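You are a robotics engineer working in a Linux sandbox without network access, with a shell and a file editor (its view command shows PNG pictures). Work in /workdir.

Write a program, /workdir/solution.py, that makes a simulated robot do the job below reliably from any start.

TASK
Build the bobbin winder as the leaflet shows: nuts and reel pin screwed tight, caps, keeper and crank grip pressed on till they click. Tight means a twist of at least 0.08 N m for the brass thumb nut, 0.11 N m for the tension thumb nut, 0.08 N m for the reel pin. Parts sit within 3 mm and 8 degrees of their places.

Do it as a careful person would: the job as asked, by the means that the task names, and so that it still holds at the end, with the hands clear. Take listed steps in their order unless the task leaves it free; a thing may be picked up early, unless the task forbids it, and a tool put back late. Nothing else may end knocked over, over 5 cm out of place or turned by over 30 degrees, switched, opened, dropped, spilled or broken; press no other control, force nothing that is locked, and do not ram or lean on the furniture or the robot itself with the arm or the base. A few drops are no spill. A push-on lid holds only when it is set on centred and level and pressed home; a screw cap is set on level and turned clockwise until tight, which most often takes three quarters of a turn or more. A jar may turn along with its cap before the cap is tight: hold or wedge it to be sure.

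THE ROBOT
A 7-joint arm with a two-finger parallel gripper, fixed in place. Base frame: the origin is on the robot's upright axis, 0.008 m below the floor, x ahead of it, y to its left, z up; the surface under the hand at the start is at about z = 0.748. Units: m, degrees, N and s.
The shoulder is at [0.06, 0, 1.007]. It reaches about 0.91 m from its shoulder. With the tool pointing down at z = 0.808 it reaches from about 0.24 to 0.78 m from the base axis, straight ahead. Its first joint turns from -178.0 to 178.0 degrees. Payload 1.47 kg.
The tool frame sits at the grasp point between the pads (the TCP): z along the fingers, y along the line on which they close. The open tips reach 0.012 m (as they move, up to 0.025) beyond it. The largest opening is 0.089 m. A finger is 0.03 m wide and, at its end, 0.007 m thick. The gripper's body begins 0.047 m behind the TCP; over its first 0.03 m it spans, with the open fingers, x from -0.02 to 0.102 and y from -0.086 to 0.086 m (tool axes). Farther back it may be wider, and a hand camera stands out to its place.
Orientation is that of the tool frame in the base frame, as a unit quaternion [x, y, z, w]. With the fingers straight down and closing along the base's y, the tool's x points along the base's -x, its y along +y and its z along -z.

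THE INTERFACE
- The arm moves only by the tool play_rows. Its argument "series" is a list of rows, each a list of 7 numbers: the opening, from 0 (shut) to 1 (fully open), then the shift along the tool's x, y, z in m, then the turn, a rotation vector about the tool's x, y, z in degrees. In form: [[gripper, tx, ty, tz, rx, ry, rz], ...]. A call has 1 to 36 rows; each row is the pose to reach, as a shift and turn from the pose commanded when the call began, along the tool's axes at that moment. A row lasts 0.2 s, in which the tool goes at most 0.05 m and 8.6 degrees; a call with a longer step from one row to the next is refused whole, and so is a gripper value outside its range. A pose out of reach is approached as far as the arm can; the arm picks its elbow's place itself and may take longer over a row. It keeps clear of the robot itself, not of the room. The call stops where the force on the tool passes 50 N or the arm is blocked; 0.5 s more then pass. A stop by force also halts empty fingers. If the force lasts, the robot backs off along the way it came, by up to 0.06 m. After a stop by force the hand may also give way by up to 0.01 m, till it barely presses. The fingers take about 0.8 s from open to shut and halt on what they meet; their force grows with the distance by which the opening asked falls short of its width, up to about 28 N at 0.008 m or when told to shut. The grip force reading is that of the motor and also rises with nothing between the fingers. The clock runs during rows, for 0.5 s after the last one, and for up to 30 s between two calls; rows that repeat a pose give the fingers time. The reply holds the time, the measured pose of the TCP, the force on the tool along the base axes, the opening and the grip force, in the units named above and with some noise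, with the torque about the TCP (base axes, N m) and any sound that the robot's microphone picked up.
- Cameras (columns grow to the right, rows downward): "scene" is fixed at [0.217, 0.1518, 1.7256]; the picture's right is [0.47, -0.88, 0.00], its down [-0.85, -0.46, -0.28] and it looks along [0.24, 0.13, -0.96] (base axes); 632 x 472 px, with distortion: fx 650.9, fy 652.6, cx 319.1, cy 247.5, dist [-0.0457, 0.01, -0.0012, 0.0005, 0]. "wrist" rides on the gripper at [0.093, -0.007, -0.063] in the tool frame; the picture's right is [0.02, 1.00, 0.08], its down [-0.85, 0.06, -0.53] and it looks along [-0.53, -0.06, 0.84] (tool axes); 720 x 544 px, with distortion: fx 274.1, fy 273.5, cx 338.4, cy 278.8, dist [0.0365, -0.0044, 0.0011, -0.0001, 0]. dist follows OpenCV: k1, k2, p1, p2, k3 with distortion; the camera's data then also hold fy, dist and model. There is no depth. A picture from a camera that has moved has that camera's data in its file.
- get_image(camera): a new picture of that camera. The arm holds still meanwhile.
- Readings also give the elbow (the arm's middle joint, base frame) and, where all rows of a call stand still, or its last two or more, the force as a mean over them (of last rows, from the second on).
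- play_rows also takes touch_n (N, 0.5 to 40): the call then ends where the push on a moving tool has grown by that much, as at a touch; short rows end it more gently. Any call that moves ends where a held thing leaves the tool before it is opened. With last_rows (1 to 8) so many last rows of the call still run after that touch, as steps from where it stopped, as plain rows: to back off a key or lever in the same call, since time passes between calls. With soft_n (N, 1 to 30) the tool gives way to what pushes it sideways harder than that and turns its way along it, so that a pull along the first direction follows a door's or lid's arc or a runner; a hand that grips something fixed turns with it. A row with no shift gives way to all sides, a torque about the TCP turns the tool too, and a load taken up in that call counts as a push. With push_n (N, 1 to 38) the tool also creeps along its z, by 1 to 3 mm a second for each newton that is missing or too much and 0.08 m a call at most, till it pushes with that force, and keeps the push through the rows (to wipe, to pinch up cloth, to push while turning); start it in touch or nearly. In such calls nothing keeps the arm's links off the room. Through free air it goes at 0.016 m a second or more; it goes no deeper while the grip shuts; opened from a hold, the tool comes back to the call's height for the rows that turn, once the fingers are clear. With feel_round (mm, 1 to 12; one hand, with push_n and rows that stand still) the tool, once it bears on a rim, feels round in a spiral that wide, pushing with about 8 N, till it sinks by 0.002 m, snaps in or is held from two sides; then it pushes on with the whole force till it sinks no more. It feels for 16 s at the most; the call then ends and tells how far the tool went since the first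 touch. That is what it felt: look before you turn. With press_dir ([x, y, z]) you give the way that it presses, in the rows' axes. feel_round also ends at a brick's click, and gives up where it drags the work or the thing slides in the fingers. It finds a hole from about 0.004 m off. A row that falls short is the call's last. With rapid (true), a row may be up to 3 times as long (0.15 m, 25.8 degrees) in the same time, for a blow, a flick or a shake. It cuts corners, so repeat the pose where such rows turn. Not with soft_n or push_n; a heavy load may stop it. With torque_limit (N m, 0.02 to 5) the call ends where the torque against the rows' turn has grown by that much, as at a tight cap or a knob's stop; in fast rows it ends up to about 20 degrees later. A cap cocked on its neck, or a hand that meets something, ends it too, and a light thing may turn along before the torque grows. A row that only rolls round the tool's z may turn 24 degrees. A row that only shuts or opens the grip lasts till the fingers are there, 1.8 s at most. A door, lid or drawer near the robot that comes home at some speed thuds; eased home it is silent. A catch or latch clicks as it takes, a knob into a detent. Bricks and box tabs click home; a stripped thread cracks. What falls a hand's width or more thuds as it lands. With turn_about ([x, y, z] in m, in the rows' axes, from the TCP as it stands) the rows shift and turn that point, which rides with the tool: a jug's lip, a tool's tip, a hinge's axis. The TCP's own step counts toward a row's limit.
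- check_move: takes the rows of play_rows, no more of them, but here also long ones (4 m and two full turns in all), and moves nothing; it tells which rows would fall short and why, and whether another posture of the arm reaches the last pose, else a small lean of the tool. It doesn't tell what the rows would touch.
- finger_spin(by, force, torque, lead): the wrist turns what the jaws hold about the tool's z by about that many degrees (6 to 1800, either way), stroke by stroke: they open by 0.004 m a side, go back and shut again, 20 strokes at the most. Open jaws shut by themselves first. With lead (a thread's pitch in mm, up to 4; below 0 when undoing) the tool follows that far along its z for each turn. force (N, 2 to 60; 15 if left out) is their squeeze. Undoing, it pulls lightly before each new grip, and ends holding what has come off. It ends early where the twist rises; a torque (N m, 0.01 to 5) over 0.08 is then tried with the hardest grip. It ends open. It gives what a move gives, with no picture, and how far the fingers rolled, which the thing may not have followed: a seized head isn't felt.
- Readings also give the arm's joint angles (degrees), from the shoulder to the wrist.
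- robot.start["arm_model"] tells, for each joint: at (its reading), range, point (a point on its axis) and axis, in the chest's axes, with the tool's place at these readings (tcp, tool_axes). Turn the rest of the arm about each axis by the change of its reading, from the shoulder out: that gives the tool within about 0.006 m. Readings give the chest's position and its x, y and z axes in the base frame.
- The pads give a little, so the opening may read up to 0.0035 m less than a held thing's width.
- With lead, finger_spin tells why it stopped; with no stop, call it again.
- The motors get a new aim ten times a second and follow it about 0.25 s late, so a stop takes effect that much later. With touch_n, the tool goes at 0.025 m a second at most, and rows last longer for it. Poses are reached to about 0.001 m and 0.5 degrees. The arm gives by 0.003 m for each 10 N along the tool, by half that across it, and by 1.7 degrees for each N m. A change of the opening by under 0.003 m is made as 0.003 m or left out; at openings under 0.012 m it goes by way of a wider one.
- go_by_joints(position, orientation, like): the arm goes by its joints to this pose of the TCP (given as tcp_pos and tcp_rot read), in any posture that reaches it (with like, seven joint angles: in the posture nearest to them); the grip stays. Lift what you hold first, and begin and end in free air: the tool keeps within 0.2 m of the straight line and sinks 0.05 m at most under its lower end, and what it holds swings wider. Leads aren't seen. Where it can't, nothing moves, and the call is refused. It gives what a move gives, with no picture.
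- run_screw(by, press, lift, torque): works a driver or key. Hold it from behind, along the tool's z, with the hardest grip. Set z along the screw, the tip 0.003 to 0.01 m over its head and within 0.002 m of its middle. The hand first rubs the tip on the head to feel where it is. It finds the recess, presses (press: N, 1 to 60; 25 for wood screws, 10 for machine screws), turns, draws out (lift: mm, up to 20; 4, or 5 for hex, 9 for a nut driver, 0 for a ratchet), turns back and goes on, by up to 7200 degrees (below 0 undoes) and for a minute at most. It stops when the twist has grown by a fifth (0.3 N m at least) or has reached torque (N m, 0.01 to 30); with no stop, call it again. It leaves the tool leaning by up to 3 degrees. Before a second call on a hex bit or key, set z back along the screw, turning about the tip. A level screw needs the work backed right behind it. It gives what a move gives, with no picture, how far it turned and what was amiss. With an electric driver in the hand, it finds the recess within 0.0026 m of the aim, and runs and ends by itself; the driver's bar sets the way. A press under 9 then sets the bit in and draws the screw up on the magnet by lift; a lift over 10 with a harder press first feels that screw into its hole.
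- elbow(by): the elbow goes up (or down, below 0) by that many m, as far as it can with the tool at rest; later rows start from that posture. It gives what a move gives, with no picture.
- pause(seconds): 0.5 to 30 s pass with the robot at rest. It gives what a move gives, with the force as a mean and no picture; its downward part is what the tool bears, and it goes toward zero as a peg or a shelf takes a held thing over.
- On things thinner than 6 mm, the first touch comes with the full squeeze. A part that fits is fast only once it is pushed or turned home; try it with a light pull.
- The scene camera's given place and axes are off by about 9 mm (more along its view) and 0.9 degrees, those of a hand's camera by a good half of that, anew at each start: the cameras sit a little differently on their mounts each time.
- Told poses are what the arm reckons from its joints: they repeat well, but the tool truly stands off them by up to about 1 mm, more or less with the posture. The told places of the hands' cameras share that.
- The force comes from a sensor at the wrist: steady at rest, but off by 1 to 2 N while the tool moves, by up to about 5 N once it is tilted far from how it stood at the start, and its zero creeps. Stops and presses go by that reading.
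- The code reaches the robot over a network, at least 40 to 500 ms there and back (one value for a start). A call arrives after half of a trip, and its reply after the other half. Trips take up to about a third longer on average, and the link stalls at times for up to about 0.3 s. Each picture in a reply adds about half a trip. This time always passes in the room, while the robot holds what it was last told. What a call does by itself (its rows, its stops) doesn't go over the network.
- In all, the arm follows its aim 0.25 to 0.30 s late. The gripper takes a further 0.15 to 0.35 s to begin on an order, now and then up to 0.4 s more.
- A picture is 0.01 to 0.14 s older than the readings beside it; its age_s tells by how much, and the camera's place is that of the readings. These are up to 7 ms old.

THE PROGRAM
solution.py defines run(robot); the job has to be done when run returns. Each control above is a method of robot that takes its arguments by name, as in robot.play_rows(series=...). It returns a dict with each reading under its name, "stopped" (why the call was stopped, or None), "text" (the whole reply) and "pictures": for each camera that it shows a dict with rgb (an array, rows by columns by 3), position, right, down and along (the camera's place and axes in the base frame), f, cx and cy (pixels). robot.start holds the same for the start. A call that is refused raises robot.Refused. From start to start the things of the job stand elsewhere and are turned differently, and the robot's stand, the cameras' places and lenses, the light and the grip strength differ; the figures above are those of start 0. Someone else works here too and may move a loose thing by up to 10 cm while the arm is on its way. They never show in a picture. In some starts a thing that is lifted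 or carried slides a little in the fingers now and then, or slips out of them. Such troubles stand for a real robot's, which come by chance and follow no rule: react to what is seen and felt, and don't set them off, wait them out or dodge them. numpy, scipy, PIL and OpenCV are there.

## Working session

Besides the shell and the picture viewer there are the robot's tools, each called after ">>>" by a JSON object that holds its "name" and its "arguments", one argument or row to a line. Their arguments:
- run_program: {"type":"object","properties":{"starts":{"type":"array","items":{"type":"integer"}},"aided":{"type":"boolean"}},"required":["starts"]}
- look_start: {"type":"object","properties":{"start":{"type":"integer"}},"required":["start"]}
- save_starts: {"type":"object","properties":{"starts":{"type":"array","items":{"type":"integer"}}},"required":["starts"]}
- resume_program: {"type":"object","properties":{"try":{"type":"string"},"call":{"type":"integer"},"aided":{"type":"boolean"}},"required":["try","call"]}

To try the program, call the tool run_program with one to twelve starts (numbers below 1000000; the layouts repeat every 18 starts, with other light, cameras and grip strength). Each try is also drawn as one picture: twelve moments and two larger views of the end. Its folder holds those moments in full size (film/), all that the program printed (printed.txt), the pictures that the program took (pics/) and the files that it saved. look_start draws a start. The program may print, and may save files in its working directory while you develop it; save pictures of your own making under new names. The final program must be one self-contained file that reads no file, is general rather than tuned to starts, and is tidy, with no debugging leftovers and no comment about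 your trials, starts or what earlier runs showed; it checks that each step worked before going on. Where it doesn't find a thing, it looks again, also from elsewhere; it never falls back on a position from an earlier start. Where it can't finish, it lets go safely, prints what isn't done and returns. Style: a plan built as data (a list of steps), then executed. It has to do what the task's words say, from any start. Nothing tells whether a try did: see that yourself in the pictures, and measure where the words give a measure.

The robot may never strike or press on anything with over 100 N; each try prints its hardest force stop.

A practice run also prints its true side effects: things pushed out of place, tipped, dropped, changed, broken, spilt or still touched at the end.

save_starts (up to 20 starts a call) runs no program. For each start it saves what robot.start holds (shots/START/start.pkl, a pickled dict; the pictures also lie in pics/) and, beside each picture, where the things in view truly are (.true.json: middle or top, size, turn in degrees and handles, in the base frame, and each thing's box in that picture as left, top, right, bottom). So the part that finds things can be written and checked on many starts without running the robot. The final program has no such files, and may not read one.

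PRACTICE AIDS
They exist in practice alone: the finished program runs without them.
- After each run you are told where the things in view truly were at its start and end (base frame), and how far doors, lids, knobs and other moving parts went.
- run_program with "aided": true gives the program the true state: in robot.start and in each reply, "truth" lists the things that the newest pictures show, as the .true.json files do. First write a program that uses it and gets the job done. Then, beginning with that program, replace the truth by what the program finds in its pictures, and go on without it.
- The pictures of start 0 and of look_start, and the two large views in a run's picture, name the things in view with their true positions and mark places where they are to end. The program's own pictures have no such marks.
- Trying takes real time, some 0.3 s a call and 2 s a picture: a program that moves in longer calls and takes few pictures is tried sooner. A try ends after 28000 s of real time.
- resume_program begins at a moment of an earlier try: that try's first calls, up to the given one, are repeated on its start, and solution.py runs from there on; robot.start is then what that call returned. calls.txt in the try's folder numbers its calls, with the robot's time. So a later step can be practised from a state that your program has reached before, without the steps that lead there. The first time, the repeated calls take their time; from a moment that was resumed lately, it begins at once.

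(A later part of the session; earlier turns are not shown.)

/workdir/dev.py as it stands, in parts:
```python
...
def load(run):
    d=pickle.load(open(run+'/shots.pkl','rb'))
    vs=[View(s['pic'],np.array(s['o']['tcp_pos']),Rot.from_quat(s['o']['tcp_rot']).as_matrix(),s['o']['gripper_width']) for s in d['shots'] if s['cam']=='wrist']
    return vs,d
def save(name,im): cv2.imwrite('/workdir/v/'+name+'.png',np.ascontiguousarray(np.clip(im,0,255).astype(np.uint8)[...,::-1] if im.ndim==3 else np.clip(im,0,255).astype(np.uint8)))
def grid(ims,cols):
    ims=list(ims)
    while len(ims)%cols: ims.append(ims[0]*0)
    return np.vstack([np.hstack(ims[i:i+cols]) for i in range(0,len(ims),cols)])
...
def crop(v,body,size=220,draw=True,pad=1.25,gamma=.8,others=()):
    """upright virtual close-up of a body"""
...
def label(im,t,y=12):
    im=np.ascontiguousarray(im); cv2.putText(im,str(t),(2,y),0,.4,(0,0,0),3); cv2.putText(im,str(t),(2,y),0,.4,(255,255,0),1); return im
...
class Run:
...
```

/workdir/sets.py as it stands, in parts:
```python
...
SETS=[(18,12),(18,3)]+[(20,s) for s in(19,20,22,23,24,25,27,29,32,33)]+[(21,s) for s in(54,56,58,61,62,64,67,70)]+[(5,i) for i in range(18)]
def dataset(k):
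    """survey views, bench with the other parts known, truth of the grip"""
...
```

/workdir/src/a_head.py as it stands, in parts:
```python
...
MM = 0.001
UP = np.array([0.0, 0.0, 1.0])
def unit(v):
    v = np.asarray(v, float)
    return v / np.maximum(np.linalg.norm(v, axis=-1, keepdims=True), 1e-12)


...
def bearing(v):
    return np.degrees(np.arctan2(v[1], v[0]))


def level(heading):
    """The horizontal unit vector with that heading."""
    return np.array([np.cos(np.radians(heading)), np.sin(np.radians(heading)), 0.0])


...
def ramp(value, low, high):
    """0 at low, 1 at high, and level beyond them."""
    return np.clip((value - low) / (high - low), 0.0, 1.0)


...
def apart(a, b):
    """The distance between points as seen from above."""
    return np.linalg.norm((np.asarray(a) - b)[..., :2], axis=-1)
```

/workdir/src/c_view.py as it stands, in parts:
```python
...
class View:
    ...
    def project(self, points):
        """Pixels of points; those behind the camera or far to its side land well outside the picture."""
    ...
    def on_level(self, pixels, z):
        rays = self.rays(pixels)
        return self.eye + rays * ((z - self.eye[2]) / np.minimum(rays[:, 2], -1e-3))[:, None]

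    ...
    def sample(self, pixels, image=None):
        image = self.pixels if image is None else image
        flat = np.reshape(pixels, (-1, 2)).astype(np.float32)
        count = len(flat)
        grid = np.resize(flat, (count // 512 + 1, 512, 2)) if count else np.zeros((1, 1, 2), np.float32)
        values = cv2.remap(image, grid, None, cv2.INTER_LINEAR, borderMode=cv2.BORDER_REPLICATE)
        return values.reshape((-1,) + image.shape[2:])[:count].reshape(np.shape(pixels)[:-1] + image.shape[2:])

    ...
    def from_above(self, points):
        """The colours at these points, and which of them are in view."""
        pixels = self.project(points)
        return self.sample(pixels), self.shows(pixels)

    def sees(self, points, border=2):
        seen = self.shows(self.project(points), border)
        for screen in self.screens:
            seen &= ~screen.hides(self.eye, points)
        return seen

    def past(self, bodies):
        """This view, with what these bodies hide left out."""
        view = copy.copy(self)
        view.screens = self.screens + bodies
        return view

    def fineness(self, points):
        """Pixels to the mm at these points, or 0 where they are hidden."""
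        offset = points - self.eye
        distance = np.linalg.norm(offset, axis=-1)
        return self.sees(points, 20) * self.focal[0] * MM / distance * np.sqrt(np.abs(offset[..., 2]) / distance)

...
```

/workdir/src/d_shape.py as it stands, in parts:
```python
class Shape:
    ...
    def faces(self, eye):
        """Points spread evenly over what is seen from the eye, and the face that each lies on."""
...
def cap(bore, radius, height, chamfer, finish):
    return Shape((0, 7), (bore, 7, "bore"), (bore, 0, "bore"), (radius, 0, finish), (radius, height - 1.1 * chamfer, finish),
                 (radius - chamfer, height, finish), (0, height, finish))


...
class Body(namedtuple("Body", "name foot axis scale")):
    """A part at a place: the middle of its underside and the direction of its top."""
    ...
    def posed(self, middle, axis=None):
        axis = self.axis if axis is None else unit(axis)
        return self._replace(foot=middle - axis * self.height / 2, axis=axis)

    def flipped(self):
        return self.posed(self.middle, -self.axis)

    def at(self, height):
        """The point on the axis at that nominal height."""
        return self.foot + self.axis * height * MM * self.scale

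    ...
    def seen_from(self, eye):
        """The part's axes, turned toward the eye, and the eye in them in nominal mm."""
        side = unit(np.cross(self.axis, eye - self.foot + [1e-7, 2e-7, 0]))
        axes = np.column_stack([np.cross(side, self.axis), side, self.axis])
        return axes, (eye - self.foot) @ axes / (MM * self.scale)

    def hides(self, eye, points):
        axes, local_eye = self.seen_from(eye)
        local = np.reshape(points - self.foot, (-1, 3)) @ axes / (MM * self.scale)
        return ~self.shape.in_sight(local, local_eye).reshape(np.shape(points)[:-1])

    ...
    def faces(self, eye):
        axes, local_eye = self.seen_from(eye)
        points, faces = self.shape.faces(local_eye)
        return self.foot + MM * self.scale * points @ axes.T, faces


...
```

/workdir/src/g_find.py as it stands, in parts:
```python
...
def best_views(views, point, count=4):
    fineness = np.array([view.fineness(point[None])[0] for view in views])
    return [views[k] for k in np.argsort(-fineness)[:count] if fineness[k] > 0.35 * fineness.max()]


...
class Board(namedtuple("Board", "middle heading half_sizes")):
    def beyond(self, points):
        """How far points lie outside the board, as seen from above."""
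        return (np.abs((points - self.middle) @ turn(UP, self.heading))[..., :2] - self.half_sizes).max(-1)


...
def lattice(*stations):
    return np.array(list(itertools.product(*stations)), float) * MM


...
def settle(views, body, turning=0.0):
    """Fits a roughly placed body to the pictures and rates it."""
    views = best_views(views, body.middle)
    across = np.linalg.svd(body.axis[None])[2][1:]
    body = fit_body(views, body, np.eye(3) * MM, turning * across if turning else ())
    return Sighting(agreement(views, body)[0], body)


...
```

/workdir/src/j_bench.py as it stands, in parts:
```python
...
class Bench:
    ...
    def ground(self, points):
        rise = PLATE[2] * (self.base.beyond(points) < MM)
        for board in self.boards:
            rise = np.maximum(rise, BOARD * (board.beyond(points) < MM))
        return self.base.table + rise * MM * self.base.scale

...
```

```bash
cd /workdir && cat sets.py t29.py dev.py x_run.py x_log.py mk.sh; ls runs | grep -E '^0(18|19|2)' | tr '\n' ' '; nproc; free -g | head -2
```

```text
from dev import *
SETS=[(18,12),(18,3)]+[(20,s) for s in(19,20,22,23,24,25,27,29,32,33)]+[(21,s) for s in(54,56,58,61,62,64,67,70)]+[(5,i) for i in range(18)]
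def dataset(k):
    """survey views, bench with the other parts known, truth of the grip"""
    n,s=SETS[k]; b=Bench(None)
    if n==5:
        vs,d,b.base,b.stands=scene(s); w=pickle.load(open(f'worlds/{s}.pkl','rb')); t=d['truth']['crank grip'][0]
    else:
        r=Run(n,s); w=r.d['states'][0] if 'states' in r.d else None; vs=r.views(0,21); b.base,b.stands=(Base(*w['base']),[Stand(*x) for x in w['stands']]) if w else (r.base,r.stands)
        t=next(t for x in r.d['shots'] for t in x['truth'] if t['name']=='crank grip')
        if not w: w=pickle.load(open(f'worlds/{s%18}.pkl','rb')); b.base=b.base._replace(top=np.r_[w['base'][0][:2],b.base.top[2]],yaw=w['base'][1])
    b.views=vs; b.loose=[Body(*x) for x in w['loose'] if x[0]!='crank grip']
    b.boards=find_boards(b.plan(b.on_table(-.11,0),(.27,.4)))
    return b,t
from sets import *
out=sorted(pickle.load(open('/tmp/grip0.pkl','rb'))+pickle.load(open('/tmp/grip1.pkl','rb')),key=lambda o:o[1]/o[3]); ims=[]
for k,ts,T,fs,F,c in out[:10]:
    b,t=dataset(k)
    for s,B in((ts,T),(fs,F)):
        B=Body(*B) if B else Body(*F).posed(c)
        ims+=[label(crop(v,B,125,draw=i==1,pad=1.5),'%d %.2f'%(SETS[k][1],s)) for i,v in enumerate((best_views(b.views,B.middle)*2)[:2])]
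save('a',grid(ims,8))
import glob,pickle,json,sys,time,os
for _f in sorted(glob.glob('/workdir/src/*.py')): exec(compile(open(_f).read(),_f,'exec'))
np.set_printoptions(precision=2,suppress=True,linewidth=200)
def load(run):
    d=pickle.load(open(run+'/shots.pkl','rb'))
    vs=[View(s['pic'],np.array(s['o']['tcp_pos']),Rot.from_quat(s['o']['tcp_rot']).as_matrix(),s['o']['gripper_width']) for s in d['shots'] if s['cam']=='wrist']
    return vs,d
def save(name,im): cv2.imwrite('/workdir/v/'+name+'.png',np.ascontiguousarray(np.clip(im,0,255).astype(np.uint8)[...,::-1] if im.ndim==3 else np.clip(im,0,255).astype(np.uint8)))
def grid(ims,cols):
    ims=list(ims)
    while len(ims)%cols: ims.append(ims[0]*0)
    return np.vstack([np.hstack(ims[i:i+cols]) for i in range(0,len(ims),cols)])
def survey(i): return load(glob.glob(f'/workdir/runs/00[56]_start{i}')[0])
def cal(i):
    d=pickle.load(open(glob.glob(f'/workdir/runs/00[56]_start{i}')[0]+'/shots.pkl','rb')); b,m=pickle.load(open('/workdir/cal.pkl','rb'))[i]
    vs=[View(s['pic'],np.array(s['o']['tcp_pos']),Rot.from_quat(s['o']['tcp_rot']).as_matrix(),s['o']['gripper_width'],m) for s in d['shots']]
    return vs,d,Base(*b)
def crop(v,body,size=220,draw=True,pad=1.25,gamma=.8,others=()):
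    """upright virtual close-up of a body"""
    m=body.middle; f=unit(m-v.eye); r=unit(np.cross(f,UP+1e-3*v.axes[:,1])); d=np.cross(f,r); h=np.hypot(body.radius,body.height/2)*pad+.002
    a=(np.arange(size)+.5)/size*2-1; P=m+h*(a[None,:,None]*r+a[:,None,None]*d)
    im=cv2.remap(v.rgb,v.project(P).astype(np.float32),None,cv2.INTER_CUBIC); im=(255*(im/255.)**gamma).astype(np.uint8)
    if draw:
        for b,col in zip([body,*others],[(0,255,0),(255,0,255),(0,255,255),(255,255,0)]*3):
            p,_=b.edges(v.eye); p=p[v.shows(v.project(p))]; q=p-v.eye; q=v.eye+q*((m-v.eye)@f/(q@f))[:,None]-m
            for x,y in zip(q@r,q@d): cv2.circle(im,(int((x/h+1)*size/2),int((y/h+1)*size/2)),1,col,-1)
    return im
def label(im,t,y=12):
    im=np.ascontiguousarray(im); cv2.putText(im,str(t),(2,y),0,.4,(0,0,0),3); cv2.putText(im,str(t),(2,y),0,.4,(255,255,0),1); return im
def nearest(vs,p,n):
    return sorted([v for v in vs if v.shows(v.project(p[None]),25)[0]],key=lambda v:np.linalg.norm(v.eye-p))[:n]
def truth_bodies(d,b):
    out=[]
    for name,ts in d['truth'].items():
        if name not in SHAPES: continue
        for t in ts:
            c=np.array(t['centre']); c[2]+=b.table-d['truth']['winder base'][0]['foot_top_z'][0]
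            if any(o.name==name and np.linalg.norm((o.middle-c)[:2])<.006 for o,_ in out): continue
            B=Body(name,c,UP,b.scale)
            B=B._replace(foot=c-UP*t['size'][2]/2) if name=='hand wheel' else B.posed(c)
            out.append((B,t))
    return out
def scene(i):
    vs,d,b=cal(i); vs=vs[1:18]; L=pickle.load(open('/workdir/leaf.pkl','rb')); lf=Stand(*L[i]); w=paper_colour(vs,lf)
    st=[lf]+find_neighbours(vs,lf)
    for v in vs: v.white,v.screens=w,st
    return vs,d,b,st
WANT=['spacer collar']*2+['tension disc']+list(OUTLINES)
def rundir(n,start=''): return sorted(glob.glob(f'/workdir/runs/{n:03d}_start{start}'+('*' if start=='' else '')))[0]
class Run:
    def __init__(s,n,start=''):
        s.d=d=pickle.load(open(rundir(n,start)+'/shots.pkl','rb')); s.base=Base(*d['base']); s.stands=[Stand(*t) for t in d['stands']]
        s.loose=[Body(*t) for t in d['loose']]; s.fitted=[Body(*t) for t in d['fitted']]; s.n=len(d['shots'])
    def view(s,k):
        t=s.d['shots'][k]; pic=dict(t['pic']); pic['rgb']=cv2.imdecode(pic['rgb'],1)
        v=View(pic,np.array(t['o']['tcp_pos']),Rot.from_quat(t['o']['tcp_rot']).as_matrix(),t['o']['gripper_width'],s.d['mount']); v.white,v.screens=s.d['white'],s.stands; return v
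    def views(s,a=0,b=None): return [s.view(k) for k in range(s.n)[a:b]]
_run=run; _do=Job.do; _prep=Job.prepare; STATES=[]; JOBS=[]
def do(job,step):
    r=job.arm.robot; r.say('STEP',step.part); STATES.append(copy.deepcopy(dict(state(job.bench),n=r.n))); return _do(job,step)
def prep(job):
    JOBS.append(job); _prep(job)
    if job.bench.missing: print('missing',job.bench.missing)
    for x in job.bench.loose: job.arm.robot.say('found',x.name,x.middle*1e3,'tilt %.0f'%x.tilt)
Job.do=do; Job.prepare=prep
def run(robot):
    robot=Spy(robot)
    try: _run(robot); JOBS[0].bench.look()
    finally: robot.dump(states=STATES,**state(JOBS[0].bench))

import pickle, time
np.set_printoptions(precision=2,suppress=True,linewidth=200)
class Spy:
    """dev only: logs calls"""
    def __init__(s,robot): s.r=robot; s.start=robot.start; s.Refused=robot.Refused; s.o=robot.start; s.shots=[]; s.t0=time.time(); s.n=0; s.log=open('log.txt','w'); s.truth=robot.start.get('truth')
    def __getattr__(s,name):
        def f(**k):
            s.n+=1
            o=getattr(s.r,name)(**k)
            if name=='get_image':
                pic=dict(o['pictures'][k['camera']]); pic['rgb']=cv2.imencode('.png',np.asarray(pic['rgb'],np.uint8))[1]
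                s.shots.append(dict(n=s.n,pic=pic,cam=k['camera'],truth=o.get('truth'),o={k:v for k,v in s.o.items() if k in('tcp_pos','tcp_rot','gripper_width')})); s.truth=o.get('truth')
                print(s.n,'PIC',len(s.shots)-1,file=s.log)
            else:
                s.o=o
                extra=[l for l in o['text'].split('\n') if l.split(':')[0] not in s.start or l.startswith('stopped')]; extra=[l.replace('the arm took longer over some rows, to go no faster than its joints allow','') for l in extra]
                print(s.n,'t%.0f r%.0f'%(o['time_s'],time.time()-s.t0),name,{a:(b if a!='series' else (len(b),np.round(b[-1],4).tolist())) for a,b in k.items() if a not in('like','orientation','position')},o['tcp_pos'],'h%.0f p%.0f'%heading_and_pitch(Rot.from_quat(o['tcp_rot']).as_matrix()),'F',o['ft_force'],'T',o['wrist_torque'],'w',o['gripper_width'],o['grip_force'],*extra,file=s.log)
            return o
        return f
    def say(s,*a):
        print('#',*a,file=s.log); s.log.flush()
        if a[0]=='TROUBLE' and not isinstance(a[1],Trouble):
            import traceback; traceback.print_exc(file=s.log)
    def dump(s,**k): s.log.flush(); pickle.dump(dict(shots=s.shots,**k),open('shots.pkl','wb'))
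def state(b): return dict(mount=b.mount,white=b.white,base=b.base and tuple(b.base),stands=[tuple(s) for s in b.stands],loose=[tuple(s) for s in b.loose],fitted=[tuple(s) for s in b.assembly()],boards=[tuple(s) for s in b.boards],built=b.built,pedestals=b.pedestals,missing=b.missing)
#!/bin/bash
cd /workdir; cat src/*.py x_log.py x_run.py > solution.py; python3 -m py_compile solution.py
018_start12 018_start14 018_start3 019_start14 020_start18 020_start19 020_start20 020_start22 020_start23 020_start24 020_start25 020_start27 020_start29 020_start31 020_start32 020_start33 021_start54 021_start56 021_start58 021_start61 021_start62 021_start64 021_start67 021_start70 2
               total        used        free      shared  buff/cache   available
Mem:               3           0           2           0           1           3
```

```bash
cd /workdir && for d in runs/01[6-9]* runs/02*; do n=$(grep -c "left the tool" $d/log.txt 2>/dev/null); [ "$n" != "0" ] && [ -n "$n" ] && { echo "== $d"; grep -E "STEP|left the tool" $d/log.txt | grep -B1 "left the tool" | cut -c1-210; }; done; cat ev.sh sm.sh
```

```text
== runs/020_start25
# STEP brass thumb nut
168 t333 r1119 play_rows {'series': (4, [0.0, -0.0001, 0.0003, -0.0474, 0.0, 0.0, 0.0])} [0.4685, 0.283, 0.8486] F [-0.1, 0.0, 0.0] T [0.03, 0.01, -0.02] w 0.0 22.1 joints allow a turn about the tool's z of: [2
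# TROUBLE the hand was stopped as it rose (stopped in row 3: the held thing left the tool; the commanded pose is now the measured one)
== runs/020_start29
# STEP tension thumb nut
540 t1172 r2241 play_rows {'series': (5, [0.0, 0.0001, -0.0001, -0.0504, 0.0, 0.0, 0.0])} [0.5066, 0.1892, 0.8355] F [-0.3, 0.2, -0.7] T [-0.02, -0.05, -0.01] w 0.0 20.5 joints allow a turn about the tool's z o
# TROUBLE the hand was stopped as it rose (stopped in row 2: the held thing left the tool; the commanded pose is now the measured one)
== runs/021_start54
# STEP brass thumb nut
171 t374 r373 play_rows {'series': (26, [0.0, -0.1148, -0.2591, -0.0043, -12.1157, 0.5637, -33.9069])} [0.1774, 0.3289, 0.9473] h-29 p8 F [0.0, 0.0, -0.2] T [-0.02, -0.01, 0.0] w 0.0 22.6 joints allow a turn ab
# TROUBLE the arm stopped short (stopped in row 17: the held thing left the tool; the commanded pose is now the measured one)
== runs/021_start61
# STEP spacer collar
99 t201 r213 play_rows {'series': (10, [0.0, -0.1512, 0.0608, -0.0206, 0.207, 0.4521, 10.6214])} [0.4818, 0.2016, 0.8367] h-81 p-1 F [0.2, 0.3, 0.0] T [-0.02, 0.06, 0.0] w 0.0 22.5 joints allow a turn about the
# TROUBLE the arm stopped short (stopped in row 10: the held thing left the tool; the commanded pose is now the measured one)
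#!/bin/bash
# ev.sh RUN PATTERN BEFORE AFTER [max] : compact log round a match
grep -m${5:-1} -B$3 -A$4 -- "$2" /workdir/runs/$1/log.txt | sed -E "s/play_rows \{'series': //; s/joints allow a turn[^]]*]//; s/, /,/g; s/mean force[^]]*]//; s/\b0\.([0-9])/.\1/g; s/press_dir[^]]*]//; s/ T \[[^]]*\]//; s/stops so far.*N//; s/ r[0-9]+ / /; s/\(([0-9]+),\[[^]]*\]\)/\1/; s/the commanded pose.*//; s/the force on the tool changed by as much as was asked/TOUCH/; s/'//g; s/ +/ /g; s/([0-9]\.[0-9]{4})[0-9]+/\1/g" | cut -c1-${W:-170}
#!/bin/bash
# summary: sm.sh 018_start12
awk '/^[0-9]+ t/{n=$1;t=$2;r=$3} /^# found/{next} /^# STEP/{printf "\n%s %s %s %s |",n,t,r,substr($0,8);next} /^#/{printf " %s;",substr($0,3)} END{print ""}' /workdir/runs/$1/log.txt | sed -E 's/([0-9]\.[0-9][0-9])[0-9]+/\1/g; s/ +/ /g; s/\b0\.([0-9])/.\1/g; s/take [a-z ]+ 0 \[\] hold/take/g; s/\[ /[/g; s/ \]/]/g'
```

```bash
cd /workdir && cat t28.py; cat src/e_base.py | head -50; cat src/f_table.py
```

```text
from sets import *
out=[]
for k in range(len(SETS))[int(sys.argv[1])>0::2]:
    b,t=dataset(k); b.loose=[x for x in b.loose if x.name!='pin holder']; plan=b.plan(b.on_table(-.11,0),(.27,.4)); c=np.array(t['centre']); sc=b.base.scale; t0=time.time()
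    places=np.vstack([plan.peaks(sc*7,sc*(7+np.array([0,BOARD])),'wood',L)[:8] for L in(sc*25.5,None)]+[np.r_[c[:2],b.base.table]])
    S=spot_fallen(plan,'crank grip',sc,places,(90,)); T=max([s for s in S if apart(s.body.middle,c)<.003],key=lambda s:s[0],default=Sighting(0,None)); F=max([s for s in S if apart(s.body.middle,c)>.003],key=lambda s:s[0])
    out.append((k,T.score,T.body and tuple(T.body),F.score,tuple(F.body),c))
pickle.dump(out,open('/tmp/grip%d.pkl'%(int(sys.argv[1])>0),'wb'))


# The winder's base, in mm at the kit's nominal size: x along the plate, z up from the plate's top.
PLATE = np.array([110.0, 42.0, 14.3])
GOLD_LINE = (106.0, 37.55)
POSTS = {"wheel post": (-70.15, 0.1, 0), "idler post": (-19.15, 0.1, 0), "spindle post": (8.65, 0.1, 0),
         "tension post": (48.0, -17.9, 0), "reel boss": (86.05, 16.05, 0)}
CRANK_THROW = 23.1


class Base(namedtuple("Base", "top yaw scale")):
    """The middle of the plate's top, its heading, and the size of this kit against the nominal one."""

    def place(self, local):
        return self.top + self.scale * MM * np.asarray(local, float) @ turn(UP, self.yaw).T

    @property
    def table(self):
        return self.top[2] - PLATE[2] * MM * self.scale

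    def beyond(self, points):
        """How far points lie outside the plate, as seen from above."""
        return (np.abs((points - self.top) @ turn(UP, self.yaw)) - PLATE * MM * self.scale)[..., :2].max(-1)

    def post(self, name):
        return Body(name, self.place(POSTS[name]), UP, self.scale)

    def gold_line(self):
        a, b = GOLD_LINE
        long = [(x, side * b, 0, 1, 0, 0) for side in (-1, 1) for x in np.linspace(5 - a, a - 5, 50)]
        short = [(side * a, y, 0, 0, 1, 0) for side in (-1, 1) for y in np.linspace(5 - b, b - 5, 24)]
        line = np.array(long + short, float)
        return self.place(line[:, :3]), line[:, 3:] @ turn(UP, self.yaw).T


def trace_gold_line(view, base, reach):
    """Which points of the plate's gold line are found within reach pixels, where, and the directions across it."""
    points, tangents = base.gold_line()
    pixels, normals = view.across(points, tangents)
    offsets = np.arange(-reach - 3, reach + 3.01, 0.5)
    colours = view.sample(pixels[:, None] + normals[:, None] * offsets[:, None])
    warm = colours @ [0.5, 0.5, -0.5]
    sides = np.maximum(np.roll(warm, 6, 1), np.roll(warm, -6, 1))
    ridge = -4 * ndimage.gaussian_filter1d(warm, 2, axis=1, order=2) * (warm > sides)
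    shift, strength = peaks_along(ridge[:, 6:-6], offsets[6:-6])
    shown = view.sees(points, 5)
    return ndimage.binary_opening(shown & (strength > 2.5), np.ones(3)), pixels + normals * shift[:, None], normals, shown


def fit_base(views, base, free, reaches=(10, 4, 2), mount=None, traces=None):


class Stand(namedtuple("Stand", "foot heading half_width")):
    """A leaflet leaning back on its stand: the middle of its lower edge, the heading in which one faces it, half its width."""
    LEAN, DEPTH, HEIGHT = np.radians(18.0), 0.145, 0.315

    def local(self, points):
        """How far points are in front of the sheet, behind its lower edge, beyond its sides, and above the table."""
        deep, along, high = np.moveaxis((points - self.foot) @ turn(UP, self.heading), -1, 0)
        return high * np.sin(self.LEAN) - deep * np.cos(self.LEAN), deep, np.abs(along) - self.half_width, high

    def distance(self, points):
        front, deep, beyond, high = self.local(points)
        gaps = np.stack([np.maximum(front, deep - self.DEPTH), beyond, high - self.HEIGHT])
        return np.linalg.norm(np.maximum(gaps, 0), axis=0) + np.minimum(gaps.max(0), 0)

    def hides(self, eye, points):
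        near, far = self.local(eye)[0], self.local(points)[0]
        share = np.abs(near) / (np.abs(near) + np.abs(far) + 1e-9)
        _, _, beyond, high = self.local(eye + share[..., None] * (points - eye))
        return (near * far < 0) & (beyond < 0) & (high < self.HEIGHT)


def paper_edges(views, middle, half_size):
    """A function that tells how strong a step from table to paper is along lines, given by heading, distances and stations."""
    chart = Chart(middle, 0.0, (half_size, half_size), 1.5 * MM)
    layers = []
    for view in views:
        colours, shown = view.from_above(chart.points)
        layers.append(np.ma.masked_array(colours.min(-1) - 0.5 * np.ptp(colours, axis=-1), ~shown))
    pale = np.ma.median(np.ma.stack(layers), 0).filled(np.nan)

    def steps(heading, ahead, along):
        line = middle + np.multiply.outer(ahead, level(heading))[..., None, :] + np.outer(along, level(heading + 90))
        paper, wood = (ndimage.map_coordinates(pale, np.moveaxis(chart.index(line + d * level(heading)), -1, 0), order=1)
                       for d in (3 * MM, -3 * MM))
        return np.clip(np.nan_to_num(paper - wood), 0, None)

    return steps


def best_run(flags):
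    """The ends of the stretch in which true flags outnumber false ones the most."""
    gain = np.cumsum(np.where(flags, 1, -1))
    return np.unravel_index(np.triu(gain[None] - gain[:, None]).argmax(), (len(gain),) * 2)


def find_leaflet(views, base):
    """The leaflet's lower edge: a long straight step from table to paper that all views put at the same place."""
    origin = np.r_[base.top[:2], base.table]
    steps = paper_edges(views, origin, 0.42)
    aheads, along = np.arange(0.05, 0.34, 2 * MM), np.arange(-0.25, 0.25, 5 * MM)
    headings = bearing(origin) + np.arange(-80, 80, 0.5)
    scores = np.array([np.sqrt(steps(heading, aheads, along)).mean(1) for heading in headings])
    i, j = np.unravel_index(ndimage.gaussian_filter(scores, 1).argmax(), scores.shape)
    along = np.arange(-0.34, 0.34, MM)
    step = steps(headings[i], aheads[j], along)
    first, last = along[list(best_run(step > 0.3 * np.percentile(step, 75)))]
    if not 0.3 < last - first < 0.5:
        return None
    return Stand(origin + aheads[j] * level(headings[i]) + (first + last) / 2 * level(headings[i] + 90),
                 headings[i], (last - first) / 2)


def find_neighbours(views, leaflet):
    """Other leaflets that stand in line with this one."""
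    stands = []
    for side in (-1, 1):
        outward = side * level(leaflet.heading + 90)
        middle = leaflet.foot + (leaflet.half_width + 0.24) * outward
        aheads, along = np.arange(-0.03, 0.03, 2 * MM), np.arange(-0.19, 0.19, MM)
        steps = paper_edges(views, middle, 0.2)(leaflet.heading, aheads, side * along)
        j = np.sqrt(steps).mean(1).argmax()
        first, last = along[list(best_run(steps[j] > 25))]
        if last - first > 0.08:
            stands.append(Stand(middle + aheads[j] * level(leaflet.heading) + (first + 0.25) * outward, leaflet.heading, 0.25))
    return stands


def paper_colour(views, leaflet):
    margin = (leaflet.foot + 4 * MM * (UP + np.tan(Stand.LEAN) * level(leaflet.heading))
              + np.outer(np.linspace(-0.9, 0.9, 60) * leaflet.half_width, level(leaflet.heading + 90)))
    return np.median(np.vstack([colours[shown & (colours.max(1) < 250)]
                                for colours, shown in (view.from_above(margin) for view in views)]), 0)
```

```bash
cd /workdir && cat > t30.py <<'E'
from sets import *
def solid(views, body, ground):
    """median contrast between the body and the ground behind it as other views show it"""
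    out=[]
    for view in best_views(views, body.middle):
        points=body.faces(view.eye)[0]; pixels=view.project(points)
        behind=view.on_level(pixels, ground(body.middle))
        behind=view.eye+(points-view.eye)*((ground(behind)-view.eye[2])/(points[:,2]-view.eye[2]))[:,None]
        here=np.log(view.sample(pixels)+10)
        ds=[]
        for other in best_views(views, body.middle, 8):
            if other is view: continue
            seen=other.past([body]).sees(behind)&view.sees(points)
            d=np.log(other.from_above(behind)[0]+10)-here
            ds.append(np.where(seen,np.linalg.norm(d,axis=1),np.nan)); 
            ds[-1]=np.stack([ds[-1],np.where(seen,np.linalg.norm(d-d.mean(1,keepdims=True),axis=1),np.nan)])
        if ds: out.append(np.concatenate(ds,1))
    if not out: return np.zeros(2)
    return np.nanmedian(np.concatenate(out,1),1)
if __name__=='__main__':
  out=sorted(pickle.load(open('/tmp/grip0.pkl','rb'))+pickle.load(open('/tmp/grip1.pkl','rb')),key=lambda o:o[1]/o[3])
  for k,ts,T,fs,F,c in out[:22]:
    b,t=dataset(k)
    print(SETS[k],'T %.2f'%ts,solid(b.views,Body(*T),b.ground)*100 if T else None,'F %.2f'%fs,solid(b.views,Body(*F),b.ground)*100,'d %.0f'%(apart(Body(*F).middle,c)*1e3))
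E
python3 t30.py 2>&1 | tail -24
```

```text
(20, 27) T 0.32 [51.94  9.89] F 0.29 [34.25  8.46] d 4
(5, 9) T 0.35 [39.73  5.85] F 0.27 [83.82 36.72] d 637
(5, 8) T 0.32 [40.53  6.45] F 0.24 [35.13  6.41] d 3
(20, 29) T 0.33 [39.08 10.03] F 0.24 [36.51  8.49] d 3
(5, 1) T 0.27 [53.82  8.3 ] F 0.20 [76.1  54.67] d 534
(5, 17) T 0.35 [50.57  6.81] F 0.25 [36.42  4.38] d 467
(21, 61) T 0.59 [64.32 15.47] F 0.38 [10.28  1.82] d 364
(20, 20) T 0.57 [66.09 16.8 ] F 0.36 [0. 0.] d 308
(5, 5) T 0.29 [38.56  6.48] F 0.18 [18.71  3.21] d 464
(5, 6) T 0.38 [66.79 16.68] F 0.23 [61.94 13.43] d 3
(18, 12) T 0.44 [51.37  9.54] F 0.26 [24.22  7.3 ] d 323
(20, 22) T 0.52 [54.01 16.09] F 0.29 [25.22  9.33] d 562
(21, 67) T 0.48 [57.01 17.72] F 0.26 [11.72  2.35] d 325
(5, 3) T 0.60 [90.07 11.4 ] F 0.33 [33.67  3.18] d 269
(20, 19) T 0.44 [50.76  9.39] F 0.24 [39.42  8.83] d 3
(5, 16) T 0.50 [71.34  4.27] F 0.26 [66.16  5.34] d 4
(5, 11) T 0.35 [55.24  7.19] F 0.17 [97.01 73.97] d 542
(5, 13) T 0.61 [78.08 13.4 ] F 0.28 [24.65  3.72] d 414
(21, 58) T 0.39 [45.18 14.58] F 0.18 [40.89  4.87] d 470
(5, 10) T 0.56 [85.66 16.54] F 0.25 [39.43  5.12] d 305
(21, 64) T 0.49 [77.8  19.33] F 0.22 [27.28  3.15] d 306
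(20, 23) T 0.46 [56.52 12.07] F 0.20 [30.87  3.45] d 543
```

View /workdir/v/a.png

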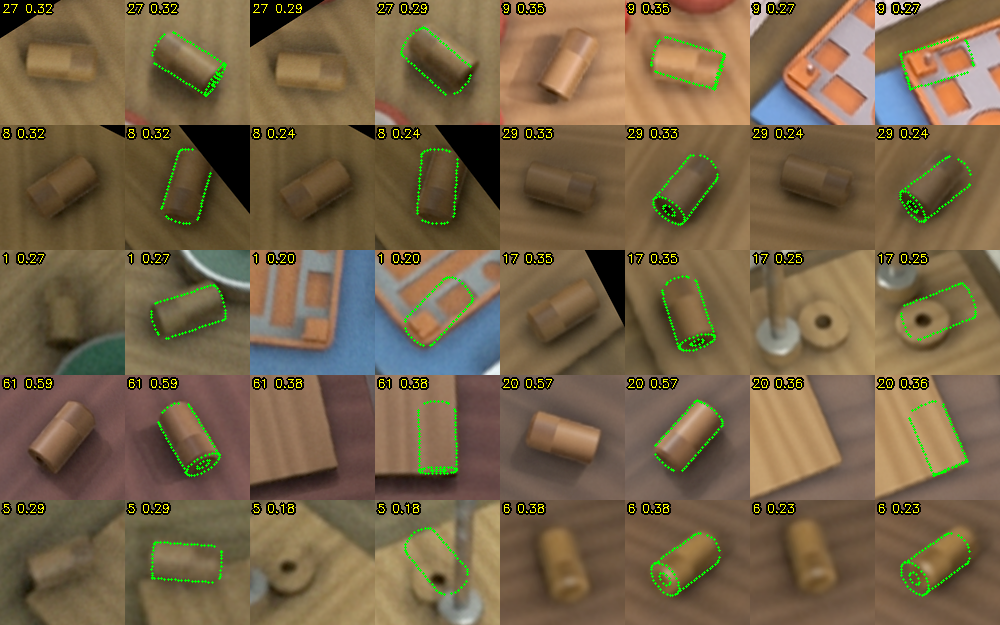

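```bash
cd /workdir && cat > t30.py <<'E'
from sets import *
def relief(views, body, ground):
    views=best_views(views, body.middle)
    points = body.middle + lattice(*[np.arange(-24, 25, 1.5)] * 2, [0])
    points[:, 2] = ground(points)
    points = points[np.all([view.sees(points) for view in views], 0)]
    hidden = np.array([body.hides(view.eye, points) for view in views])
    shades = np.log(np.array([view.from_above(points)[0] for view in views]) + 10)
    shades -= shades[:, ~hidden.any(0)].mean(1, keepdims=True)
    spread=np.linalg.norm(np.ptp(shades, axis=0), axis=-1)
    return np.array([np.median(spread[hidden.any(0) & ~hidden.all(0)]),np.median(spread[~hidden.any(0)]),len(views)/100])
if __name__=='__main__':
  out=sorted(pickle.load(open('/tmp/grip0.pkl','rb'))+pickle.load(open('/tmp/grip1.pkl','rb')),key=lambda o:o[1]/o[3])
  for k,ts,T,fs,F,c in out[:30]:
    b,t=dataset(k)
    print(SETS[k],'T %.2f'%ts,(relief(b.views,Body(*T),b.ground)*100).round() if T else None,'F %.2f'%fs,(relief(b.views,Body(*F),b.ground)*100).round(),'d %.0f'%(apart(Body(*F).middle,c)*1e3))
E
python3 t30.py 2>&1 | tail -32
```

```text
numpy/_core/_methods.py:144: RuntimeWarning: invalid value encountered in divide
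  ret = ret.dtype.type(ret / rcount)
(20, 27) T 0.32 [81. 16.  4.] F 0.29 [83. 19.  4.] d 4
(5, 9) T 0.35 [61. 16.  4.] F 0.27 [82. 14.  2.] d 637
(5, 8) T 0.32 [72. 12.  4.] F 0.24 [58. 11.  4.] d 3
(20, 29) T 0.33 [49. 13.  4.] F 0.24 [44. 14.  4.] d 3
(5, 1) T 0.27 [68. 26.  4.] F 0.20 [95. 53.  4.] d 534
(5, 17) T 0.35 [49. 19.  4.] F 0.25 [85. 29.  4.] d 467
(21, 61) T 0.59 [72. 10.  4.] F 0.38 [3. 3. 2.] d 364
(20, 20) T 0.57 [92.  9.  4.] F 0.36 [nan  0.  1.] d 308
(5, 5) T 0.29 [60. 15.  4.] F 0.18 [32. 37.  4.] d 464
(5, 6) T 0.38 [85.  9.  4.] F 0.23 [86.  8.  4.] d 3
(18, 12) T 0.44 [68. 16.  4.] F 0.26 [25. 18.  4.] d 323
(20, 22) T 0.52 [63. 22.  4.] F 0.29 [21. 18.  4.] d 562
(21, 67) T 0.48 [65. 15.  4.] F 0.26 [8. 8. 3.] d 325
(5, 3) T 0.60 [104.  13.   4.] F 0.33 [33. 23.  4.] d 269
(20, 19) T 0.44 [75. 32.  4.] F 0.24 [60. 37.  4.] d 3
(5, 16) T 0.50 [78. 14.  4.] F 0.26 [93. 17.  4.] d 4
(5, 11) T 0.35 [45. 14.  4.] F 0.17 [124.  75.   4.] d 542
(5, 13) T 0.61 [98. 17.  4.] F 0.28 [13. 18.  2.] d 414
(21, 58) T 0.39 [66. 17.  4.] F 0.18 [37. 30.  4.] d 470
(5, 10) T 0.56 [97. 24.  4.] F 0.25 [50. 19.  4.] d 305
(21, 64) T 0.49 [82. 10.  4.] F 0.22 [25. 12.  4.] d 306
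(20, 23) T 0.46 [79. 25.  4.] F 0.20 [28. 19.  4.] d 543
(5, 0) T 0.52 [62. 18.  4.] F 0.23 [22. 30.  4.] d 355
(5, 15) T 0.51 [66. 10.  4.] F 0.23 [27. 16.  4.] d 565
(21, 56) T 0.46 [64. 12.  4.] F 0.20 [17. 11.  2.] d 308
(5, 2) T 0.62 [91.  8.  4.] F 0.25 [52. 10.  4.] d 4
(20, 25) T 0.54 [59. 17.  4.] F 0.22 [48.  7.  4.] d 8
(20, 32) T 0.48 [119.  20.   4.] F 0.19 [113.  21.   4.] d 3
(5, 12) T 0.48 [56. 12.  4.] F 0.18 [35. 35.  4.] d 142
(21, 70) T 0.49 [92. 17.  4.] F 0.19 [86. 35.  4.] d 322
```

```bash
cd /workdir && cat > t31.py <<'E'
from sets import *
ims=[]
for n,s in SETS[:20]:
    r=Run(n,s)
    if 'states' not in r.d: continue
    w=r.d['states'][0]; B=[Body(*x) for x in w['loose'] if x[0]=='crank grip']
    if not B: print(n,s,'none'); continue
    B=B[0]; k1=sum(x['n']<=w['n'] for x in r.d['shots']); vs=r.views(0,k1)
    t=next(t for x in r.d['shots'] for t in x['truth'] if t['name']=='crank grip')
    print(s,s%18,'axis %.0f'%bearing(B.axis),{k:v for k,v in t.items() if 'turn' in k or 'yaw' in k or 'tilt' in k},'off %.1f'%(apart(B.middle,t['centre'])*1e3))
    for C in(B,B.flipped()):
        v=max(vs,key=lambda v:ramp(unit(C.seen_from(v.eye)[1])[2],-.25,-.7)*v.fineness(C.foot[None])[0])
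        ims.append(label(crop(v,C,125,draw=False,pad=1.1),'%d %.2f'%(s,unit(C.seen_from(v.eye)[1])[2])))
save('a',grid(ims,8))
E
python3 t31.py 2>&1 | tail -32
```

```text
54 0 axis -54 {'yaw': 136.0, 'tilt': 90} off 366.3
21 56 none
58 4 axis -129 {'yaw': -132.0, 'tilt': 90} off 0.5
61 7 axis 94 {'yaw': 94.0, 'tilt': 90} off 0.7
62 8 axis -55 {'yaw': -58.0, 'tilt': 90} off 0.7
64 10 axis -14 {'yaw': -14.0, 'tilt': 90} off 0.3
67 13 axis -92 {'yaw': -15.0, 'tilt': 90} off 203.0
21 70 none
```

View /workdir/v/a.png

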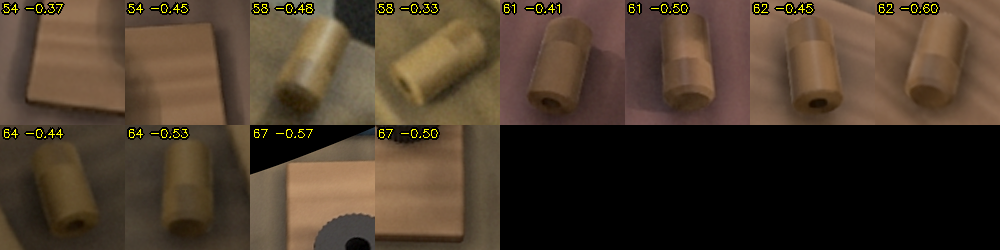

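```bash
cd /workdir && for s in 56 58 64 70; do ./sm.sh 021_start$s | grep "crank grip |" | cut -c1-900; done; cat > t32.py <<'E'
from sets import *
r=Run(21,58); ims=[]; last=None
for k,x in enumerate(r.d['shots']):
    t=next((t for t in x['truth'] if t['name']=='crank grip'),None)
    if not t: continue
    c=np.array(t['centre']); v=r.view(k); key=(t.get('yaw'),t.get('tilt'))
    if key!=last: print(k,c*1e3,key); last=key
    if v.fineness(c[None])[0]>1.5 and len(ims)<32 and r.base.beyond(c)>0: ims.append(label(crop(v,Body('crank grip',c,UP,1).posed(c),125,draw=False,pad=1.1),'%d %s'%(k,key[1])))
save('a',grid(ims,8))
E
python3 t32.py | head
```

```text
350 t639 r869 crank grip | crank 2.14; TROUBLE the hand can't get at the crank grip; crank 1.68; take [-13.5 0. 29.72] [-86. 20.]; seen .06 [.69 -.98]; TROUBLE the crank grip is no longer where it was; crank 2.20; take [-14.46 0. 21.67] [-267. 0.]; seen .32 [-.73 -.16]; take [-13.34 -0. 30.13] [86. 20.]; seen .30 [-.37 .74]; TROUBLE the hand can't get at the crank grip; crank 2.36; TROUBLE the hand can't get at the crank grip; crank 1.44; TROUBLE the crank grip was not found; crank 1.73; TROUBLE the crank grip was not found;
335 t874 r983 crank grip | crank 2.41; take [-13.3 -0. 29.99] [51. 20.]; seen .14 [-1. -.84]; take [-9. 0. 2.43] [-200. 0.]; seen .29 [.11 .09]; take [-13.12 -0. 30.44] [-138. 20.]; seen .11 [1.39 1.02]; take [5. 0. 30.8] [-50. 0.]; seen .08 [-.63 -.02]; TROUBLE the crank grip is no longer where it was; crank 1.42; take [0. 0. 30.8] [-50. 0.]; seen .12 [-.64 -.61]; inhand [0 0]; left .77; pressed [1.24 .48 -1.33] [-1.2 -1.5 17.5]; crank .84; onpost .36 .0;
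293 t616 r865 crank grip | crank 3.78; take [-4.58 0. 26.09] [-208. 10.]; seen .30 [.46 .33]; take [-13.02 0. 30.12] [61. 20.]; seen .23 [.07 -.88]; take [-9. 0. 3.08] [-90. 0.]; seen .22 [-.35 -.27]; take [-12.82 0. 30.09] [-258. 20.]; seen .20 [.53 -2.23]; take [-9. 0. 3.08] [-260. 0.]; seen .25 [.48 .23]; TROUBLE the crank grip could not be stood up; crank 2.65; TROUBLE the hand can't get at the crank grip; crank 2.96; take [-12.81 0. 29.61] [-78. 20.]; seen .25 [-.94 2.33]; take [0. 0. 30.71] [-90. 0.]; seen .22 [-.02 -.55]; inhand [0 0]; left 2.54; pressed [1.49 -.11 -.89] [-1.7 1.9 20.]; crank 2.45; onpost .65 1.0;
379 t807 r966 crank grip | crank 2.35; take [1.96 0. 20.65] [-24. 0.]; seen .20 [1.02 -.77]; TROUBLE the fingers met something on their way to the crank grip; crank 1.31; take [-4.62 0. 20.94] [-204. -10.]; seen .48 [.96 -.54]; take [-12.89 0. 30.42] [-20. 20.]; seen .23 [.16 .03]; take [5. 0. 30.71] [-50. 0.]; seen .30 [-0. .13]; inhand [0 0]; left .34; pressed [1.42 .61 -1.28] [.2 -1.3 17.9]; crank 1.67; onpost .72 .0;
0 [239. 323. 747.] (-132.0, 90)
69 [281. 387. 759.] (-123.0, 180)
76 [381. 337. 747.] (-49.0, 90)
83 [420. 372. 753.] (-37.0, 0)
131 [421. 224. 813.] (-113.0, 1)
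132 [420. 223. 784.] (-114.0, 0)
```

View /workdir/v/a.png

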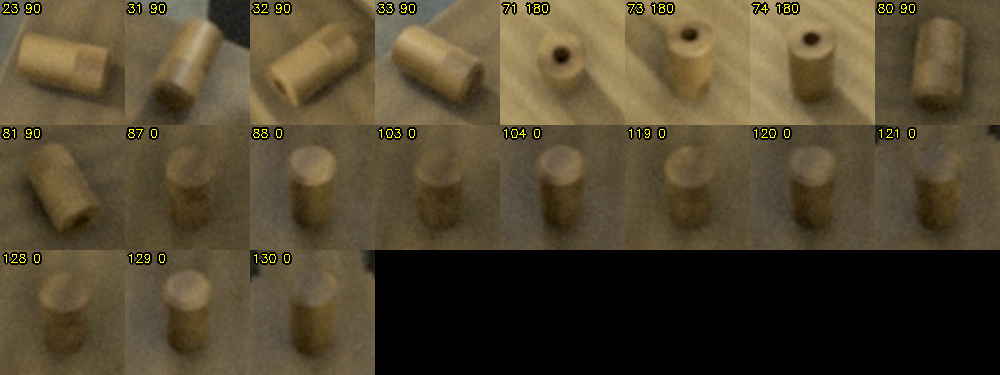

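```bash
cd /workdir && cat > t33.py <<'E'
from sets import *
def hole(views,cap):
    total, weights = 0.0, 0.1
    for view in views:
        axes, eye = cap.seen_from(view.eye)
        weight = (ramp(unit(eye)[2], -0.2, -0.7) * view.fineness(cap.foot[None])[0]) ** 2
        spots = cap.foot + lattice(np.arange(-1.5, 1.6, .75), np.arange(-1, 1.1, .5), [0]) @ axes.T
        shade = [view.from_above(spots + side * MM * cap.scale * axes[:, 1])[0].sum(1) + 10 for side in (-4, 0, 4)]
        dip = 1 - shade[1] / np.minimum(shade[0], shade[2])
        total, weights = total + weight * (dip.max() - 0.1), weights + weight
    return total / weights, weights
def seam(views,cap):
    out=[]
    for view in best_views(views,cap.middle):
        axes, eye = cap.seen_from(view.eye)
        ring = np.array([level(a) for a in range(-50,51,10)]) @ axes.T * cap.radius
        a,b=(np.log(view.from_above(cap.at(h)+ring)[0]+10) for h in(14.3,17.7))
        out.append(np.linalg.norm(a-b,axis=1).mean())
    return np.mean(out)
if __name__=='__main__':
  out=sorted(pickle.load(open('/tmp/grip0.pkl','rb'))+pickle.load(open('/tmp/grip1.pkl','rb')),key=lambda o:SETS[o[0]][1]%18)
  for k,ts,T,fs,F,c in out:
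    b,t=dataset(k); T=Body(*T); n,s=SETS[k]
    if T.axis@level(t['yaw'])<0: T=T.flipped()
    vs=b.views
    if n>5:
        r=Run(n,s); vs=[r.view(i) for i,x in enumerate(r.d['shots']) if i<70 and any(q['name']=='crank grip' and apart(q['centre'],c)<.001 for q in x['truth'])]
        T=settle(vs,T,.1).body
    print(s%18,s,'hole %.2f (%.1f) %.2f (%.1f)'%(*hole(vs,T),*hole(vs,T.flipped())),'seam %.2f %.2f'%(seam(vs,T),seam(vs,T.flipped())))
E
python3 t33.py 2>&1 | tail -40
```

```text
0 54 hole 0.11 (4.0) 0.61 (2.6) seam 0.03 0.28
0 0 hole 0.03 (0.9) 0.51 (1.0) seam 0.03 0.31
1 19 hole 0.56 (5.2) 0.07 (3.4) seam 0.28 0.05
1 1 hole 0.35 (1.9) 0.00 (0.1) seam 0.29 0.08
2 2 hole 0.54 (0.7) 0.12 (0.6) seam 0.30 0.05
2 20 hole 0.70 (10.6) 0.07 (1.7) seam 0.26 0.03
2 56 hole 0.67 (2.0) 0.14 (3.8) seam 0.29 0.06
3 3 hole 0.43 (0.9) 0.16 (21.7) seam 0.35 0.06
3 3 hole 0.39 (0.6) 0.10 (0.7) seam 0.30 0.06
4 22 hole 0.07 (5.1) 0.36 (1.1) seam 0.25 0.28
4 58 hole 0.14 (8.6) 0.54 (2.1) seam 0.06 0.25
4 4 hole -0.06 (0.2) 0.07 (0.1) seam 0.04 0.35
5 23 hole 0.11 (3.3) 0.55 (0.7) seam 0.06 0.31
5 5 hole 0.02 (1.7) 0.00 (0.1) seam 0.05 0.26
6 24 hole 0.00 (0.1) 0.06 (5.2) seam 0.29 0.05
6 6 hole 0.00 (0.1) 0.06 (1.5) seam 0.17 0.03
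7 25 hole 0.34 (1.4) 0.05 (11.2) seam 0.25 0.04
7 61 hole 0.41 (1.2) 0.08 (9.8) seam 0.28 0.11
7 7 hole 0.36 (0.4) -0.01 (0.7) seam 0.31 0.04
8 62 hole 0.53 (1.5) 0.08 (4.6) seam 0.27 0.04
8 8 hole 0.59 (1.0) 0.04 (1.3) seam 0.25 0.07
9 27 hole 0.60 (1.8) 0.12 (0.6) seam 0.28 0.05
9 9 hole -0.00 (0.1) -0.03 (0.6) seam 0.25 0.08
10 10 hole 0.53 (1.4) 0.00 (0.1) seam 0.28 0.07
10 64 hole 0.40 (2.0) 0.17 (6.9) seam 0.29 0.05
11 29 hole 0.63 (4.4) -0.00 (3.0) seam 0.27 0.05
11 11 hole -0.06 (0.1) 0.06 (0.6) seam 0.24 0.07
12 12 hole 0.60 (15.2) 0.05 (2.2) seam 0.27 0.05
12 12 hole 0.51 (1.8) -0.01 (0.2) seam 0.30 0.06
13 67 hole 0.59 (9.0) -0.05 (0.4) seam 0.32 0.05
13 13 hole 0.46 (3.9) 0.00 (0.1) seam 0.33 0.03
14 32 hole 0.07 (4.3) 0.62 (5.0) seam 0.06 0.25
14 14 hole 0.10 (1.4) 0.48 (0.4) seam 0.04 0.28
15 33 hole 0.00 (0.1) 0.05 (1.6) seam 0.27 0.06
15 15 hole 0.00 (0.1) 0.09 (0.9) seam 0.27 0.05
16 16 hole 0.13 (1.0) 0.27 (0.5) seam 0.05 0.37
16 70 hole 0.15 (3.1) 0.59 (1.9) seam 0.05 0.31
17 17 hole 0.19 (0.2) 0.05 (0.2) seam 0.28 0.04
```

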